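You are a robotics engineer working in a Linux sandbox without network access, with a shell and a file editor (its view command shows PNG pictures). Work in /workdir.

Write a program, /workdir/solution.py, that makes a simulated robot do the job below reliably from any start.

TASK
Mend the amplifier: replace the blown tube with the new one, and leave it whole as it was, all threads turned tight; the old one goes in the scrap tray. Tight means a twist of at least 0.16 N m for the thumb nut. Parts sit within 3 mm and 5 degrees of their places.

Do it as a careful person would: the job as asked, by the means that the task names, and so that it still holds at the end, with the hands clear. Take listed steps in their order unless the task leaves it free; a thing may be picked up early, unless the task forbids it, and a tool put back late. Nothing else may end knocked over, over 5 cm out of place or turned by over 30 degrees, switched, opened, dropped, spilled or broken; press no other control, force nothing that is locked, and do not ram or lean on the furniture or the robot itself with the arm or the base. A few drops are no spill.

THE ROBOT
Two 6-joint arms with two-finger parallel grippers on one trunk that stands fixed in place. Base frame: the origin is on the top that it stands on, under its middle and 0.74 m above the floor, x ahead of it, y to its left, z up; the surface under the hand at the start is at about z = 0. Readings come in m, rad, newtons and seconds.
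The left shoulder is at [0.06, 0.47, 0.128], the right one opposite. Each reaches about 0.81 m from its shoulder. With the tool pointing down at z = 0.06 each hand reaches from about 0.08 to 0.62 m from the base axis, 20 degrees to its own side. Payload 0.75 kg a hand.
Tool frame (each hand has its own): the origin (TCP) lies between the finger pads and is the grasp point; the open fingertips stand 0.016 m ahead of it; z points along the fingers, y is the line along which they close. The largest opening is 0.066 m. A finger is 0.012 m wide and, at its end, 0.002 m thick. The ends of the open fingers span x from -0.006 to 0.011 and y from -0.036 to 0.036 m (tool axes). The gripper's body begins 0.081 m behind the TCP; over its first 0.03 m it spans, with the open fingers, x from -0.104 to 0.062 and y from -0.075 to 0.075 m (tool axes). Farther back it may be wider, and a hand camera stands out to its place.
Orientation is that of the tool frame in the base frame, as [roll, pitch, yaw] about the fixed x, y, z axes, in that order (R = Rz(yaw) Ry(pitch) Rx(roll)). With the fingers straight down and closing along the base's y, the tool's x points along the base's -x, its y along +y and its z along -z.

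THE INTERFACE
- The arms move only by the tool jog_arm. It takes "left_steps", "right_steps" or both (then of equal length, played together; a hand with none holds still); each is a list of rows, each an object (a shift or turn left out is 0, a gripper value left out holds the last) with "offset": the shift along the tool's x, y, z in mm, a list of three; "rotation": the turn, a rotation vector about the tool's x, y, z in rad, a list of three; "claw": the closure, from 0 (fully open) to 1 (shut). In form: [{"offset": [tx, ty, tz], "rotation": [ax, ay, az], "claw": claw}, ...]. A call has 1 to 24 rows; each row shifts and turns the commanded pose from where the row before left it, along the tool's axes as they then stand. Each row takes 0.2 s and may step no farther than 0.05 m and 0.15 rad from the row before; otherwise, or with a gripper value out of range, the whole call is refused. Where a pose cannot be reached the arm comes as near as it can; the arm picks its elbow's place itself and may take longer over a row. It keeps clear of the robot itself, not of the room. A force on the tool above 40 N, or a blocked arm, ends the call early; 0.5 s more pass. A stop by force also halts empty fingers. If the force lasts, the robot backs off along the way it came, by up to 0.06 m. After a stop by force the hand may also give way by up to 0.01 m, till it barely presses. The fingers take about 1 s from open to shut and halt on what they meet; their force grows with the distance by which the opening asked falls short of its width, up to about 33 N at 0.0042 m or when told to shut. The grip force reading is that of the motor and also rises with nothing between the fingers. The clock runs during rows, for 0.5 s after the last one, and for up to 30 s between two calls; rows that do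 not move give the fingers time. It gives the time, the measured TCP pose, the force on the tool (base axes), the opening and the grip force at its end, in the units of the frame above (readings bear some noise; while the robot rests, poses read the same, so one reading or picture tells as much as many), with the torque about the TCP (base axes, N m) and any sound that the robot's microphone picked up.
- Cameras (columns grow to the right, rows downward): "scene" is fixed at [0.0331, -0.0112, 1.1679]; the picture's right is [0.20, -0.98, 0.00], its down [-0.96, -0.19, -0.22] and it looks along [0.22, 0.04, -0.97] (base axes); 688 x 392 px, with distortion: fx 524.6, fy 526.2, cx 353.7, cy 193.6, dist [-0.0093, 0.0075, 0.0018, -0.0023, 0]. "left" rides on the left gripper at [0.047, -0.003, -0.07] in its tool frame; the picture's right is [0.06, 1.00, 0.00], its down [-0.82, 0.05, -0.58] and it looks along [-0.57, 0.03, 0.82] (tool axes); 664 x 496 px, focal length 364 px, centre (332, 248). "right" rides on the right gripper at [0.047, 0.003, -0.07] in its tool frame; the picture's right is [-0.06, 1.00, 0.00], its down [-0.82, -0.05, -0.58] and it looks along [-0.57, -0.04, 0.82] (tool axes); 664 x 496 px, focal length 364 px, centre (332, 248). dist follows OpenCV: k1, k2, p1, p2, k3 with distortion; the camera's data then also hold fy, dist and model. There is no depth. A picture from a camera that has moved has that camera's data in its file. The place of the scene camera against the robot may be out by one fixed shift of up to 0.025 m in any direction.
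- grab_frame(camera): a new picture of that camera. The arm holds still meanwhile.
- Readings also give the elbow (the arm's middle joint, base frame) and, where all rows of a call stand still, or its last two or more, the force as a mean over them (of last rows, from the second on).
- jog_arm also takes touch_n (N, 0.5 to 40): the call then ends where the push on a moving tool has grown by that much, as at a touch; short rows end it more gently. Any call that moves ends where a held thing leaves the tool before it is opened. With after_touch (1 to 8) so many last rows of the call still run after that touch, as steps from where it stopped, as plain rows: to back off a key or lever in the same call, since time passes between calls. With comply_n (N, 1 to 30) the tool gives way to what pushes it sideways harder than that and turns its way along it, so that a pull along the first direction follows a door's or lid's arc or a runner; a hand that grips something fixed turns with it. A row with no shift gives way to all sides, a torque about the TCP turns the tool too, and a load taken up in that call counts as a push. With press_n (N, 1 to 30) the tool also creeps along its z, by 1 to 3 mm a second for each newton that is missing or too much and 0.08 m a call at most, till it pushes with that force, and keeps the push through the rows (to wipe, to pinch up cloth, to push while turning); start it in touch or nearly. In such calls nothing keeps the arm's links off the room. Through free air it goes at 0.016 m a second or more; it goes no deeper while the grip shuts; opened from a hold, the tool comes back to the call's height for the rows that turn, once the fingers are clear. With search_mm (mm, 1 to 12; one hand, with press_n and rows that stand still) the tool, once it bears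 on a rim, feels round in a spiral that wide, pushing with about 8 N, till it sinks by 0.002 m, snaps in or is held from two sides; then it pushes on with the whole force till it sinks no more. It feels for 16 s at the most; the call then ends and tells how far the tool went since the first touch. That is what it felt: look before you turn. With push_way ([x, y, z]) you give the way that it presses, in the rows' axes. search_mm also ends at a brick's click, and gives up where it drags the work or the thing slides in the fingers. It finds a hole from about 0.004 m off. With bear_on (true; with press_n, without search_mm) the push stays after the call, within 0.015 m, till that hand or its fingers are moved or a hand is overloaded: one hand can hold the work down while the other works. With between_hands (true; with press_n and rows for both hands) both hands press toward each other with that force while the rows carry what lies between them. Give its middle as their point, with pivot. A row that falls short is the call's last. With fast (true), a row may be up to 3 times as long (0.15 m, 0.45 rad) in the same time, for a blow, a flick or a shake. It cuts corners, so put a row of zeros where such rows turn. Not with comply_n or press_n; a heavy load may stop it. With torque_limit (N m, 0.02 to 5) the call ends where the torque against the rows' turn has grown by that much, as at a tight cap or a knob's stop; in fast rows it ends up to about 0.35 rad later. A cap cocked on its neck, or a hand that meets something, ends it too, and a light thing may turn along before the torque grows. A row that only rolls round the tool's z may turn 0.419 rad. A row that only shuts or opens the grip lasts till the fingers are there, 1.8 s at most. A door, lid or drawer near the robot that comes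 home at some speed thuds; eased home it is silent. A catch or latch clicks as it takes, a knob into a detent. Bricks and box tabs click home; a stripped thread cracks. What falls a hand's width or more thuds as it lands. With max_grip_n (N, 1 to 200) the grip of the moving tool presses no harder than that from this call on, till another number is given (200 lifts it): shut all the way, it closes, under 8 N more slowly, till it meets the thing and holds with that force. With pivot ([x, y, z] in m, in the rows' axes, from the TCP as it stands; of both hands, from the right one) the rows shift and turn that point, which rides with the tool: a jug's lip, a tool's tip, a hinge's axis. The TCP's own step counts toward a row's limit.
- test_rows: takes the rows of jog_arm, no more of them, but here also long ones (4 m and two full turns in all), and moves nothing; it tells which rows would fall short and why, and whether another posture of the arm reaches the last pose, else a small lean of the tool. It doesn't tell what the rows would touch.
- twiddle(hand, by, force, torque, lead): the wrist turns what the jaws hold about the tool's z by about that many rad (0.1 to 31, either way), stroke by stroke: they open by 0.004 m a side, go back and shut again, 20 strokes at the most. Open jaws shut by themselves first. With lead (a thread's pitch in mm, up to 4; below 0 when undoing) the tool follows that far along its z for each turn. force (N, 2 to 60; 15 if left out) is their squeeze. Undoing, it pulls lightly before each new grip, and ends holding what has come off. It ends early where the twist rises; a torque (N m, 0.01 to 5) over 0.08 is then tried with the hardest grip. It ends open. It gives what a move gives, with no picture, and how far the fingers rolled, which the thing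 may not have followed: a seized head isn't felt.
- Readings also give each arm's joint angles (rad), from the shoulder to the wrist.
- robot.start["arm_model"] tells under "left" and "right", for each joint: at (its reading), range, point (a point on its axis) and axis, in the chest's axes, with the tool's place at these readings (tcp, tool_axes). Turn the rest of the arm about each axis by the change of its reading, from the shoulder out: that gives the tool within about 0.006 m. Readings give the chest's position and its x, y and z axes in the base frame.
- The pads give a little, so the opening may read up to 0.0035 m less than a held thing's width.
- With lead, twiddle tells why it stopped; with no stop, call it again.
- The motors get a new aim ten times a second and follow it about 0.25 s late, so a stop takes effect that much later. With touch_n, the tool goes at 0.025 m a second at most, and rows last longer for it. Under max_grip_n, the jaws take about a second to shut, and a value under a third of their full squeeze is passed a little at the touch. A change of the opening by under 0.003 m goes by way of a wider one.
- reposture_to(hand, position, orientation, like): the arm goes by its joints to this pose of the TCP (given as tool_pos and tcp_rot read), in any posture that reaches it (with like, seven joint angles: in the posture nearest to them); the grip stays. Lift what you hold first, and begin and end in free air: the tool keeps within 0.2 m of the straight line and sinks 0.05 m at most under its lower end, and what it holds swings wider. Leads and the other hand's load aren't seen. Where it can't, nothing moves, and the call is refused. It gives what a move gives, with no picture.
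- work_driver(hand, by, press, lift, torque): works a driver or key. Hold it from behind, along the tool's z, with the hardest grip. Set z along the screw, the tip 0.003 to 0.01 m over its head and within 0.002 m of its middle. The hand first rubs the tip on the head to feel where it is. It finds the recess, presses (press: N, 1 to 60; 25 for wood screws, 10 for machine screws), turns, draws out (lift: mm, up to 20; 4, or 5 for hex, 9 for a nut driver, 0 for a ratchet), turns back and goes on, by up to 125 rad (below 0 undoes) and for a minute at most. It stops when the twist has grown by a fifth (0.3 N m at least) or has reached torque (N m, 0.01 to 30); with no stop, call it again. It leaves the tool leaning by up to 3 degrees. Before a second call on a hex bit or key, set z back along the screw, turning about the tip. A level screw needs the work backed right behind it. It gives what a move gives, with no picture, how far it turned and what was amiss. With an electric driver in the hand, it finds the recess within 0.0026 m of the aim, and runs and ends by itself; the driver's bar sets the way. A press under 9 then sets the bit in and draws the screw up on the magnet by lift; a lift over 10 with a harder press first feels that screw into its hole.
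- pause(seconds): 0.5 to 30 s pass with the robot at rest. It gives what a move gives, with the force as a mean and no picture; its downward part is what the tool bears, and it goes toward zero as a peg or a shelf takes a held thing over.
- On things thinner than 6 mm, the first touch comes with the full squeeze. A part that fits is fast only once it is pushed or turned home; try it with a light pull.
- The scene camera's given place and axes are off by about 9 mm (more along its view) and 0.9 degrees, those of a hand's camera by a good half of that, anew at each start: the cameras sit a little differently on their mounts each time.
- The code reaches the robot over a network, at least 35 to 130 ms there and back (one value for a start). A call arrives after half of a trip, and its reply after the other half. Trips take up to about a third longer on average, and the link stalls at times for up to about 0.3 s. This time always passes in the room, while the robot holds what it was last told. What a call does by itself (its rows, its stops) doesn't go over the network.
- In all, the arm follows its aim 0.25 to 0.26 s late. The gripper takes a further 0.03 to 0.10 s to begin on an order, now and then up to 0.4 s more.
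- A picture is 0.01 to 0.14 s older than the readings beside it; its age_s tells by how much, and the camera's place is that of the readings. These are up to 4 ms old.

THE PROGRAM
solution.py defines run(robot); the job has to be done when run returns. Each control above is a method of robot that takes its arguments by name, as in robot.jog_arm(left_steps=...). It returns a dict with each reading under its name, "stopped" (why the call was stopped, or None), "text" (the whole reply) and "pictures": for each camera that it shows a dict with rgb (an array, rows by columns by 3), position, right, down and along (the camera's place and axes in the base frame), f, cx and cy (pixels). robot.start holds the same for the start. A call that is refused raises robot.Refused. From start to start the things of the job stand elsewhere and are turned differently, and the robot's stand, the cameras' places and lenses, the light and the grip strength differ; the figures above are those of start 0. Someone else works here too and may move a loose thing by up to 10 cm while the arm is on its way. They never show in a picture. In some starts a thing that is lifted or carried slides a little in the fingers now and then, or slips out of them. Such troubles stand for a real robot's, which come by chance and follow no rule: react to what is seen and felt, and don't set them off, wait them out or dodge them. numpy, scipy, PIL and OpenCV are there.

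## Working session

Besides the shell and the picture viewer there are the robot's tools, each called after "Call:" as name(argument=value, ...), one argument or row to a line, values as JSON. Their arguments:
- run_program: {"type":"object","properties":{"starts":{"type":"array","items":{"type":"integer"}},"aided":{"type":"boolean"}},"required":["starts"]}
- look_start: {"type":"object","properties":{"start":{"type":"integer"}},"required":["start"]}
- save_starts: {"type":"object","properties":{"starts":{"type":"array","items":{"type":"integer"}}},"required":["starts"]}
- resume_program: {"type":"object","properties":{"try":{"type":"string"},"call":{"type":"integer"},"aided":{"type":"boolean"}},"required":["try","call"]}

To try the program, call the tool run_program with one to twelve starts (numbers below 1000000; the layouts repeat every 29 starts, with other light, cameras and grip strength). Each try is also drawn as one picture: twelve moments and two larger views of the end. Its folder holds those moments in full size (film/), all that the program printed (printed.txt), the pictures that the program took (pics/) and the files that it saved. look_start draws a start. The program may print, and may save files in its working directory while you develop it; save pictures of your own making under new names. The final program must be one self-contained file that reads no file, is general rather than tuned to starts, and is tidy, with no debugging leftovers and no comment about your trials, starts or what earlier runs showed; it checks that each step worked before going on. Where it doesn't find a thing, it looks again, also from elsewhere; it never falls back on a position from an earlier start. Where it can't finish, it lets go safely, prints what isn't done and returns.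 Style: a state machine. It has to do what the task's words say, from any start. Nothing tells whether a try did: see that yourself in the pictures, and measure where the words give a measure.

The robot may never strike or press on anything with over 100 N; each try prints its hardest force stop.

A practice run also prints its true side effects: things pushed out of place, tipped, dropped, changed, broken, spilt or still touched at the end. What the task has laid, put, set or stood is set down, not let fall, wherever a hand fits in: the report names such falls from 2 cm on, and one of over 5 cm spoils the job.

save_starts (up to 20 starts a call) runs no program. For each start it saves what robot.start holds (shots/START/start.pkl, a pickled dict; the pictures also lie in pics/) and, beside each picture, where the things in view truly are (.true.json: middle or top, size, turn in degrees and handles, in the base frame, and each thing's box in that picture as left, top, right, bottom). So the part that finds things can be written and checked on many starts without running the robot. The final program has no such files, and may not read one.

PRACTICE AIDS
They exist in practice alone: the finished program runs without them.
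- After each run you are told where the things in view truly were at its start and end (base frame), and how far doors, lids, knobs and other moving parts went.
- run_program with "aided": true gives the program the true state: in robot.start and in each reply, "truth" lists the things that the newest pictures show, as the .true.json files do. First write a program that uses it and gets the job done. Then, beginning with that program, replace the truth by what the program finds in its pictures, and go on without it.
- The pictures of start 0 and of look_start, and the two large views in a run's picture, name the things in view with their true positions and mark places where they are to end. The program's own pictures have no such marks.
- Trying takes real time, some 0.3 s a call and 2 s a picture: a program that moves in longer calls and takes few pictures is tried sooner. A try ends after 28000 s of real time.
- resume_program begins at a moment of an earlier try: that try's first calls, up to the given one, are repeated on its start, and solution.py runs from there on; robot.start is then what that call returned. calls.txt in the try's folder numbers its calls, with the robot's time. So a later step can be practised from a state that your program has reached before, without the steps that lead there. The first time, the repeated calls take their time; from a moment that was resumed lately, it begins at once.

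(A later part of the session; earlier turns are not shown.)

Call:
run_program(
  starts=[209,311,304,306,316,334,308,313],
  aided=true,
)

```text
start 209: the program ran to its end; ended at 1064 s after 570 calls; force stops 0; side effects: none; picture: runs/031_start209/film.png
truly, at the start (base frame, m): tube cage middle [0.247, -0.08, 0.123], turned -90.0 degrees; rectifier tube middle [0.247, -0.136, 0.102], turned -90.0 degrees; new tube middle [0.115, 0.267, 0.043], turned -148.0 degrees; thumb nut middle [0.247, 0.046, 0.068], turned -90.0 degrees; thumb nut middle [0.247, -0.206, 0.068], turned -90.0 degrees; blown tube middle [0.247, -0.08, 0.102], turned -90.0 degrees; scrap tray inside top [0.342, 0.155, 0.004], turned -90.0 degrees; tube amplifier middle [0.281, -0.08, 0.062], turned -90.0 degrees; tube rest middle [0.197, 0.145, 0.01], turned -90.0 degrees; scrap tray middle [0.342, 0.155, 0.016], turned -90.0 degrees; amplifier leaflet middle [0.537, -0.194, 0.133], turned -91.0 degrees
truly, at the end (base frame, m): tube cage middle [0.248, -0.08, 0.123], turned -90.0 degrees; thumb nut middle [0.247, 0.046, 0.067], turned -90.0 degrees; tuner nut middle [0.326, 0.505, 0.012], turned 90.0 degrees; tuner nut middle [0.326, 0.545, 0.012], turned 90.0 degrees; peg board middle [0.307, 0.565, 0.01], turned -90.0 degrees; gold pole piece middle [0.249, -0.666, 0.017], turned 90.0 degrees; silver pole piece middle [0.285, -0.666, 0.017], turned 90.0 degrees; bass neck middle [0.417, 0.566, 0.016], turned -90.0 degrees; bass tuner middle [0.315, 0.687, 0.027], turned -90.0 degrees; pole holder middle [0.267, -0.73, 0.007], turned -90.0 degrees; bass tuner middle [0.315, 0.741, 0.027], turned -90.0 degrees; cream bobbin middle [0.372, -0.74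, 0.007], turned -90.0 degrees; bass neck leaflet middle [0.59, 0.56, 0.133], turned -90.0 degrees; tube rest middle [0.197, 0.145, 0.01], turned -90.0 degrees; bass tuner middle [0.315, 0.795, 0.027], turned -90.0 degrees; scrap tray middle [0.342, 0.155, 0.016], turned -90.0 degrees
The amplifier is mended and the blown tube is in the scrap tray.

start 311: the program ran to its end; ended at 1179 s after 632 calls; force stops 0; side effects: none; picture: runs/031_start311/film.png
truly, at the start (base frame, m): tube cage middle [0.247, -0.08, 0.123], turned -90.0 degrees; rectifier tube middle [0.247, -0.136, 0.102], turned -90.0 degrees; new tube middle [0.212, 0.268, 0.043], turned -105.0 degrees; thumb nut middle [0.247, 0.046, 0.068], turned -90.0 degrees; thumb nut middle [0.247, -0.206, 0.068], turned -90.0 degrees; blown tube middle [0.247, -0.08, 0.102], turned -90.0 degrees; scrap tray inside top [0.342, 0.155, 0.004], turned -90.0 degrees; tube amplifier middle [0.281, -0.08, 0.062], turned -90.0 degrees; tuner washer middle [0.288, 0.505, 0.016], turned 90.0 degrees; tuner nut middle [0.326, 0.505, 0.012], turned 90.0 degrees; tuner washer middle [0.288, 0.545, 0.016], turned 90.0 degrees; tuner nut middle [0.326, 0.545, 0.012], turned 90.0 degrees; peg board middle [0.307, 0.565, 0.01], turned -90.0 degrees; bass neck middle [0.417, 0.566, 0.016], turned -90.0 degrees; amplifier leaflet middle [0.53, -0.125, 0.133], turned -97.0 degrees; bass tuner middle [0.315, 0.687, 0.027], turned -90.0 degrees
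truly, at the end (base frame, m): tube cage middle [0.248, -0.081, 0.123], turned -90.0 degrees; rectifier tube middle [0.247, -0.136, 0.102], turned -90.0 degrees; new tube middle [0.247, -0.08, 0.102], turned -90.0 degrees; thumb nut middle [0.247, 0.046, 0.067], turned -97.0 degrees; thumb nut middle [0.247, -0.206, 0.067], turned -112.0 degrees; blown tube middle [0.348, 0.16, 0.02], turned 107.0 degrees; tuner washer middle [0.288, 0.505, 0.016], turned 90.0 degrees; tuner nut middle [0.326, 0.505, 0.012], turned 90.0 degrees; tuner nut middle [0.326, 0.545, 0.012], turned 90.0 degrees; peg board middle [0.307, 0.565, 0.01], turned -90.0 degrees; gold pole piece middle [0.249, -0.666, 0.017], turned 90.0 degrees; silver pole piece middle [0.285, -0.666, 0.017], turned 90.0 degrees; bass neck middle [0.417, 0.566, 0.016], turned -90.0 degrees; pole holder middle [0.267, -0.73, 0.007], turned -90.0 degrees; cream bobbin middle [0.372, -0.74, 0.007], turned -90.0 degrees; bass neck leaflet middle [0.59, 0.56, 0.133], turned -90.0 degrees
The amplifier is mended and the blown tube is in the scrap tray.

start 304: the program ran to its end; ended at 949 s after 489 calls; force stops 0; side effects: none; picture: runs/031_start304/film.png
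truly, at the start (base frame, m): tube cage middle [0.247, -0.08, 0.123], turned -90.0 degrees; rectifier tube middle [0.247, -0.136, 0.102], turned -90.0 degrees; new tube middle [0.137, -0.112, 0.043], turned 132.0 degrees; thumb nut middle [0.247, 0.046, 0.068], turned -90.0 degrees; thumb nut middle [0.247, -0.206, 0.068], turned -90.0 degrees; blown tube middle [0.247, -0.08, 0.102], turned -90.0 degrees; scrap tray inside top [0.342, 0.155, 0.004], turned -90.0 degrees; tuner washer middle [0.288, 0.505, 0.016], turned 90.0 degrees; tube amplifier middle [0.281, -0.08, 0.062], turned -90.0 degrees; tuner nut middle [0.326, 0.505, 0.012], turned 90.0 degrees; tuner washer middle [0.288, 0.545, 0.016], turned 90.0 degrees; tuner nut middle [0.326, 0.545, 0.012], turned 90.0 degrees; peg board middle [0.307, 0.565, 0.01], turned -90.0 degrees; bass neck middle [0.417, 0.566, 0.016], turned -90.0 degrees; amplifier leaflet middle [0.553, -0.249, 0.133], turned -91.0 degrees; bass tuner middle [0.315, 0.687, 0.027], turned -90.0 degrees
truly, at the end (base frame, m): tube cage middle [0.247, -0.08, 0.123], turned -90.0 degrees; rectifier tube middle [0.247, -0.136, 0.102], turned -90.0 degrees; new tube middle [0.247, -0.08, 0.102], turned -90.0 degrees; thumb nut middle [0.247, 0.046, 0.067], turned -109.0 degrees; thumb nut middle [0.247, -0.206, 0.067], turned -111.0 degrees; blown tube middle [0.365, 0.173, 0.019], turned -75.0 degrees; scrap tray inside top [0.343, 0.155, 0.004], turned -90.0 degrees; tuner nut middle [0.326, 0.505, 0.012], turned 90.0 degrees; tuner nut middle [0.326, 0.545, 0.012], turned 90.0 degrees; peg board middle [0.307, 0.565, 0.01], turned -90.0 degrees; gold pole piece middle [0.249, -0.666, 0.017], turned 90.0 degrees; silver pole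 piece middle [0.285, -0.666, 0.017], turned 90.0 degrees; bass neck middle [0.417, 0.566, 0.016], turned -90.0 degrees; bass tuner middle [0.315, 0.687, 0.027], turned -90.0 degrees; pole holder middle [0.267, -0.73, 0.007], turned -90.0 degrees; bass tuner middle [0.315, 0.741, 0.027], turned -90.0 degrees
The amplifier is mended and the blown tube is in the scrap tray.

start 306: the program ran to its end; ended at 1585 s after 829 calls; force stops 0; side effects: none; picture: runs/031_start306/film.png
truly, at the start (base frame, m): tube cage middle [0.197, -0.18, 0.123], turned -90.0 degrees; rectifier tube middle [0.197, -0.236, 0.102], turned -90.0 degrees; new tube middle [0.132, 0.146, 0.043], turned 164.0 degrees; thumb nut middle [0.197, -0.054, 0.068], turned -90.0 degrees; blown tube middle [0.197, -0.18, 0.102], turned -90.0 degrees; scrap tray inside top [0.292, 0.055, 0.004], turned -90.0 degrees; tuner nut middle [0.276, 0.445, 0.012], turned 90.0 degrees; tuner washer middle [0.238, 0.445, 0.016], turned 90.0 degrees; bass neck middle [0.367, 0.466, 0.016], turned -90.0 degrees; tuner nut middle [0.276, 0.405, 0.012], turned 90.0 degrees; tuner washer middle [0.238, 0.405, 0.016], turned 90.0 degrees; peg board middle [0.257, 0.465, 0.01], turned -90.0 degrees; amplifier leaflet middle [0.511, -0.302, 0.133], turned -84.0 degrees; bass neck leaflet middle [0.541, 0.46, 0.133], turned -90.0 degrees; bass tuner middle [0.265, 0.587, 0.027], turned -90.0 degrees; tube amplifier middle [0.231, -0.18, 0.062], turned -90.0 degrees
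truly, at the end (base frame, m): tube cage middle [0.003, -0.223, 0.065], turned -120.0 degrees; rectifier tube middle [0.197, -0.236, 0.102], turned -90.0 degrees; new tube middle [0.029, 0.038, 0.015], turned 9.0 degrees; thumb nut middle [0.237, -0.054, 0.066], turned -68.0 degrees; thumb nut middle [0.343, -0.488, 0.008], turned 126.0 degrees; blown tube middle [0.289, 0.061, 0.019], turned -71.0 degrees; scrap tray inside top [0.292, 0.055, 0.004], turned -90.0 degrees; tuner washer middle [0.238, 0.405, 0.016], turned 90.0 degrees; peg board middle [0.257, 0.465, 0.01], turned -90.0 degrees; tuner nut middle [0.276, 0.405, 0.012], turned 90.0 degrees; bass neck middle [0.367, 0.466, 0.016], turned -90.0 degrees; bass neck leaflet middle [0.541, 0.46, 0.133], turned -90.0 degrees; tube amplifier middle [0.231, -0.18, 0.062], turned -90.0 degrees; amplifier leaflet middle [0.511, -0.302, 0.133], turned -84.0 degrees; pole holder middle [0.217, -0.83, 0.007], turned -90.0 degrees
Stopped because the step pick keeps failing.
Not done: fitting the new tube.
Not done: fitting the cage.
Not done: fitting the right thumb nut.
Not done: fitting the left thumb nut.

start 316: the program ran to its end; ended at 2304 s after 1027 calls; force stops 0; side effects: none; picture: runs/031_start316/film.png
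truly, at the start (base frame, m): tube cage middle [0.197, -0.18, 0.123], turned -90.0 degrees; rectifier tube middle [0.197, -0.236, 0.102], turned -90.0 degrees; new tube middle [0.287, 0.162, 0.043], turned 55.0 degrees; thumb nut middle [0.197, -0.054, 0.068], turned -90.0 degrees; thumb nut middle [0.197, -0.306, 0.068], turned -90.0 degrees; blown tube middle [0.197, -0.18, 0.102], turned -90.0 degrees; scrap tray inside top [0.292, 0.055, 0.004], turned -90.0 degrees; tuner nut middle [0.276, 0.445, 0.012], turned 90.0 degrees; tuner washer middle [0.238, 0.445, 0.016], turned 90.0 degrees; bass neck middle [0.367, 0.466, 0.016], turned -90.0 degrees; tuner nut middle [0.276, 0.405, 0.012], turned 90.0 degrees; tuner washer middle [0.238, 0.405, 0.016], turned 90.0 degrees; peg board middle [0.257, 0.465, 0.01], turned -90.0 degrees; bass neck leaflet middle [0.541, 0.46, 0.133], turned -90.0 degrees; amplifier leaflet middle [0.486, -0.228, 0.133], turned -92.0 degrees; bass tuner middle [0.265, 0.587, 0.027], turned -90.0 degrees
truly, at the end (base frame, m): tube cage middle [0.044, -0.162, 0.029], turned -91.0 degrees; rectifier tube middle [0.197, -0.236, 0.102], turned -90.0 degrees; new tube middle [0.197, -0.18, 0.102], turned -90.0 degrees; thumb nut middle [0.238, -0.057, 0.066], turned -56.0 degrees; thumb nut middle [0.236, -0.295, 0.066], turned -82.0 degrees; blown tube middle [0.292, 0.067, 0.019], turned -105.0 degrees; scrap tray inside top [0.292, 0.055, 0.004], turned -90.0 degrees; tuner washer middle [0.238, 0.445, 0.016], turned 90.0 degrees; tuner washer middle [0.238, 0.405, 0.016], turned 90.0 degrees; tuner nut middle [0.276, 0.445, 0.012], turned 90.0 degrees; peg board middle [0.257, 0.465, 0.01], turned -90.0 degrees; tuner nut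 middle [0.276, 0.405, 0.012], turned 90.0 degrees; bass tuner middle [0.265, 0.587, 0.027], turned -90.0 degrees; bass neck middle [0.367, 0.466, 0.016], turned -90.0 degrees; bass tuner middle [0.265, 0.641, 0.027], turned -90.0 degrees; bass tuner middle [0.265, 0.695, 0.027], turned -90.0 degrees
Stopped because the step find keeps failing.
Not done: fitting the cage.
Not done: fitting the right thumb nut.
Not done: fitting the left thumb nut.

start 334: the program ran to its end; ended at 962 s after 522 calls; force stops 0; side effects: none; picture: runs/031_start334/film.png
truly, at the start (base frame, m): tube cage middle [0.247, -0.08, 0.123], turned -90.0 degrees; new tube middle [0.136, 0.22, 0.043], turned -58.0 degrees; thumb nut middle [0.247, 0.046, 0.068], turned -90.0 degrees; thumb nut middle [0.247, -0.206, 0.068], turned -90.0 degrees; blown tube middle [0.247, -0.08, 0.102], turned -90.0 degrees; scrap tray inside top [0.342, 0.155, 0.004], turned -90.0 degrees; tube amplifier middle [0.281, -0.08, 0.062], turned -90.0 degrees; tuner washer middle [0.288, 0.505, 0.016], turned 90.0 degrees; tuner nut middle [0.326, 0.505, 0.012], turned 90.0 degrees; tuner washer middle [0.288, 0.545, 0.016], turned 90.0 degrees; tuner nut middle [0.326, 0.545, 0.012], turned 90.0 degrees; peg board middle [0.307, 0.565, 0.01], turned -90.0 degrees; bass neck middle [0.417, 0.566, 0.016], turned -90.0 degrees; amplifier leaflet middle [0.541, -0.191, 0.133], turned -83.0 degrees; bass tuner middle [0.315, 0.687, 0.027], turned -90.0 degrees; bass neck leaflet middle [0.59, 0.56, 0.133], turned -90.0 degrees
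truly, at the end (base frame, m): tube cage middle [0.246, -0.08, 0.123], turned -90.0 degrees; new tube middle [0.247, -0.08, 0.102], turned -90.0 degrees; thumb nut middle [0.247, 0.046, 0.067], turned -107.0 degrees; thumb nut middle [0.247, -0.206, 0.067], turned -110.0 degrees; blown tube middle [0.346, 0.157, 0.019], turned 101.0 degrees; scrap tray inside top [0.342, 0.155, 0.004], turned -90.0 degrees; tuner washer middle [0.288, 0.505, 0.016], turned 90.0 degrees; tuner washer middle [0.288, 0.545, 0.016], turned 90.0 degrees; tuner nut middle [0.326, 0.505, 0.012], turned 90.0 degrees; tuner nut middle [0.326, 0.545, 0.012], turned 90.0 degrees; peg board middle [0.307, 0.565, 0.01], turned -90.0 degrees; gold pole piece middle [0.249, -0.666, 0.017], turned 90.0 degrees; silver pole piece middle [0.285, -0.666, 0.017], turned 90.0 degrees; bass neck middle [0.417, 0.566, 0.016], turned -90.0 degrees; bass tuner middle [0.315, 0.687, 0.027], turned -90.0 degrees; pole holder middle [0.267, -0.73, 0.007], turned -90.0 degrees
The amplifier is mended and the blown tube is in the scrap tray.

start 308: the program ran to its end; ended at 1082 s after 559 calls; force stops 0; side effects: none; picture: runs/031_start308/film.png
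truly, at the start (base frame, m): tube cage middle [0.147, -0.08, 0.123], turned -90.0 degrees; rectifier tube middle [0.147, -0.136, 0.102], turned -90.0 degrees; new tube middle [0.096, 0.257, 0.015], turned 176.0 degrees; thumb nut middle [0.147, 0.046, 0.068], turned -90.0 degrees; thumb nut middle [0.147, -0.206, 0.068], turned -90.0 degrees; blown tube middle [0.147, -0.08, 0.102], turned -90.0 degrees; scrap tray inside top [0.242, 0.155, 0.004], turned -90.0 degrees; amplifier leaflet middle [0.442, -0.183, 0.133], turned -87.0 degrees; bass neck leaflet middle [0.49, 0.56, 0.133], turned -90.0 degrees; tube amplifier middle [0.181, -0.08, 0.062], turned -90.0 degrees; tuner nut middle [0.226, 0.505, 0.012], turned 90.0 degrees; tuner washer middle [0.188, 0.505, 0.016], turned 90.0 degrees; tuner nut middle [0.226, 0.545, 0.012], turned 90.0 degrees; bass neck middle [0.317, 0.566, 0.016], turned -90.0 degrees; tuner washer middle [0.188, 0.545, 0.016], turned 90.0 degrees; peg board middle [0.207, 0.565, 0.01], turned -90.0 degrees
truly, at the end (base frame, m): tube cage middle [0.147, -0.079, 0.123], turned -90.0 degrees; rectifier tube middle [0.147, -0.136, 0.102], turned -90.0 degrees; new tube middle [0.147, -0.08, 0.102], turned -87.0 degrees; thumb nut middle [0.147, 0.046, 0.067], turned -89.0 degrees; thumb nut middle [0.147, -0.206, 0.067], turned -93.0 degrees; blown tube middle [0.227, 0.137, 0.02], turned -69.0 degrees; scrap tray inside top [0.242, 0.155, 0.004], turned -90.0 degrees; tuner washer middle [0.188, 0.505, 0.016], turned 90.0 degrees; tuner nut middle [0.226, 0.505, 0.012], turned 90.0 degrees; tuner washer middle [0.188, 0.545, 0.016], turned 90.0 degrees; tuner nut middle [0.226, 0.545, 0.012], turned 90.0 degrees; peg board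 middle [0.207, 0.565, 0.01], turned -90.0 degrees; bass neck middle [0.317, 0.566, 0.016], turned -90.0 degrees; silver pole piece middle [0.185, -0.666, 0.017], turned 90.0 degrees; bass neck leaflet middle [0.49, 0.56, 0.133], turned -90.0 degrees; pole holder middle [0.167, -0.73, 0.007], turned -90.0 degrees
The amplifier is mended and the blown tube is in the scrap tray.

start 313: the program ran to its end; ended at 1071 s after 565 calls; force stops 0; side effects: none; picture: runs/031_start313/film.png
truly, at the start (base frame, m): tube cage middle [0.247, -0.18, 0.123], turned -90.0 degrees; rectifier tube middle [0.247, -0.236, 0.102], turned -90.0 degrees; new tube middle [0.122, 0.033, 0.043], turned 84.0 degrees; thumb nut middle [0.247, -0.054, 0.068], turned -90.0 degrees; thumb nut middle [0.247, -0.306, 0.068], turned -90.0 degrees; blown tube middle [0.247, -0.18, 0.102], turned -90.0 degrees; scrap tray inside top [0.342, 0.055, 0.004], turned -90.0 degrees; tuner washer middle [0.288, 0.445, 0.016], turned 90.0 degrees; tuner nut middle [0.326, 0.445, 0.012], turned 90.0 degrees; tuner washer middle [0.288, 0.405, 0.016], turned 90.0 degrees; tube amplifier middle [0.281, -0.18, 0.062], turned -90.0 degrees; peg board middle [0.307, 0.465, 0.01], turned -90.0 degrees; tuner nut middle [0.326, 0.405, 0.012], turned 90.0 degrees; bass neck middle [0.417, 0.466, 0.016], turned -90.0 degrees; bass tuner middle [0.315, 0.587, 0.027], turned -90.0 degrees; bass tuner middle [0.315, 0.641, 0.027], turned -90.0 degrees
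truly, at the end (base frame, m): tube cage middle [0.247, -0.179, 0.123], turned -90.0 degrees; rectifier tube middle [0.247, -0.236, 0.102], turned -90.0 degrees; new tube middle [0.247, -0.18, 0.102], turned -90.0 degrees; thumb nut middle [0.247, -0.054, 0.067], turned -96.0 degrees; thumb nut middle [0.247, -0.306, 0.067], turned -98.0 degrees; blown tube middle [0.333, 0.051, 0.019], turned -102.0 degrees; scrap tray inside top [0.342, 0.055, 0.004], turned -90.0 degrees; tuner washer middle [0.288, 0.445, 0.016], turned 90.0 degrees; tuner washer middle [0.288, 0.405, 0.016], turned 90.0 degrees; peg board middle [0.307, 0.465, 0.01], turned -90.0 degrees; tuner nut middle [0.326, 0.445, 0.012], turned 90.0 degrees; tuner nut middle [0.326, 0.405, 0.012], turned 90.0 degrees; bass tuner middle [0.315, 0.587, 0.027], turned -90.0 degrees; bass tuner middle [0.315, 0.641, 0.027], turned -90.0 degrees; bass neck middle [0.417, 0.466, 0.016], turned -90.0 degrees; bass tuner middle [0.315, 0.695, 0.027], turned -90.0 degrees
The amplifier is mended and the blown tube is in the scrap tray.
```

```bash
cd /workdir
tools/odd '031*' 2>&1 | cut -c1-330; grep -h -A1 INJECT runs/031_start316/dev.txt runs/031_start306/dev.txt | cut -c1-200; tools/build final; cp -r src old/src_v9
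```

```text
209 | undo.lx3#33 undo.rx3#84 pick.cx3#135 pick.bx2#165 recover.bx3#177 scrap.bx3#180 find.bx1#255 pick.nx2#259 fit_cage.cx2#338 find.cx1#342 | FAIL#23n FAIL#24n FAIL#26n !!#165pick.b(rop blown tube) !!#165pick.b(injected, but still held) FAIL#181s +10 | noalign 0
304 | undo.lx3#21 undo.rx3#68 find.nx2#181 pick.nx2#189 plug_in.nx2#199 hand_over.nx1#229 | !!#146pick.b(rop blown tube) !!#146pick.b(injected, but still held) !!#199plug_in.n(rop new tube) !!#199plug_in.n(the new tube left the fingers)  | noalign 0
306 | undo.lx3#21 undo.rx3#73 recover.rx3#109 find.rx2#113 pick.rx10#118 set_aside.rx10#133 pick.bx2#390 scrap.bx2#399 find.bx1#407 find.nx2#452 pick.nx15#456 recover.nx13#488 | !!#99lift.r(the right thumb nut left the fingers) !!#320set_aside.r(the right thumb nut left the fingers) !!#322recover.r(e tool; the commanded pose is 
308 | undo.lx3#21 undo.rx3#70 pick.bx2#145 scrap.bx2#156 find.bx1#163 find.nx2#202 pick.nx3#214 hand_over.nx1#271 plug_in.nx2#286 | !!#156scrap.b(rop blown tube) !!#156scrap.b(the blown tube left the fingers) !!#214pick.n(rop new tube) !!#214pick.n(the new tube left the fingers) FAIL#233n FAIL#236n  | noalign 0
311 | undo.lx3#23 undo.rx3#73 pick.bx2#149 find.bx2#162 hand_over.bx1#181 find.nx2#221 pick.nx5#225 recover.nx6#236 set_aside.nx3#239 hand_over.nx1#360 start.lx2#547 | !!#149pick.b(rop blown tube) !!#149pick.b(the blown tube left the fingers) FAIL#216b !!#225pick.n(rop new tube) !!#225pick.n(injected, but still held) !!#239set_a
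313 | undo.lx3#21 undo.rx3#71 pick.cx3#119 set_aside.cx2#129 find.cx1#139 find.nx2#204 pick.nx3#211 plug_in.nx2#225 hand_over.nx1#268 | !!#129set_aside.c(rop cage) !!#129set_aside.c(the cage left the fingers) !!#225plug_in.n(rop new tube) !!#225plug_in.n(the new tube left the fingers) FAIL#235n  | noalign 0
316 | undo.lx3#21 undo.rx3#69 pick.cx9#116 pick.nx2#178 recover.cx8#253 find.cx15#256 | !!#178pick.n(rop new tube) !!#178pick.n(injected, but still held) !!#250fit_cage.c(rop cage) !!#250fit_cage.c(the cage left the fingers) FAIL#260c FAIL#262c +255 | noalign 0
334 | undo.lx3#23 undo.rx3#74 pick.bx3#150 scrap.bx2#159 recover.bx2#162 find.bx1#166 pick.nx2#229 recover.nx2#238 set_aside.nx2#241 | FAIL#160s !!#159scrap.b(rop blown tube) !!#159scrap.b(the blown tube left the fingers) !!#171pick.b(the left hand has met something) FAIL#203s !!#229pick.n(rop new tube) +2 | noalign 0
!!! INJECT drop new tube
#189 t416 l jog 2 | [284.5 156.9 93.6][0.0 0.1] hd 144.0 F[2 -2 -0] Tz-0.03 w23.9
--
!!! INJECT drop cage
#253 t515 r jog 2 | [150.3 -167.7 290.3][-0.1 0.1] hd 89.7 F[0 3 2] Tz0.00 w0.0
--
!!! INJECT drop blown tube
#403 t697 r jog 2 | [213.5 -112.7 204.8][-3.5 -16.3] hd -2.5 F[-0 -3 -2] Tz0.00 w0.0
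--
!!! INJECT drop new tube
#516 t922 r jog 2 | [77.4 93.2 151.2][4.3 0.6] hd -104.9 F[-0 4 -2] Tz-0.01 w0.0
```

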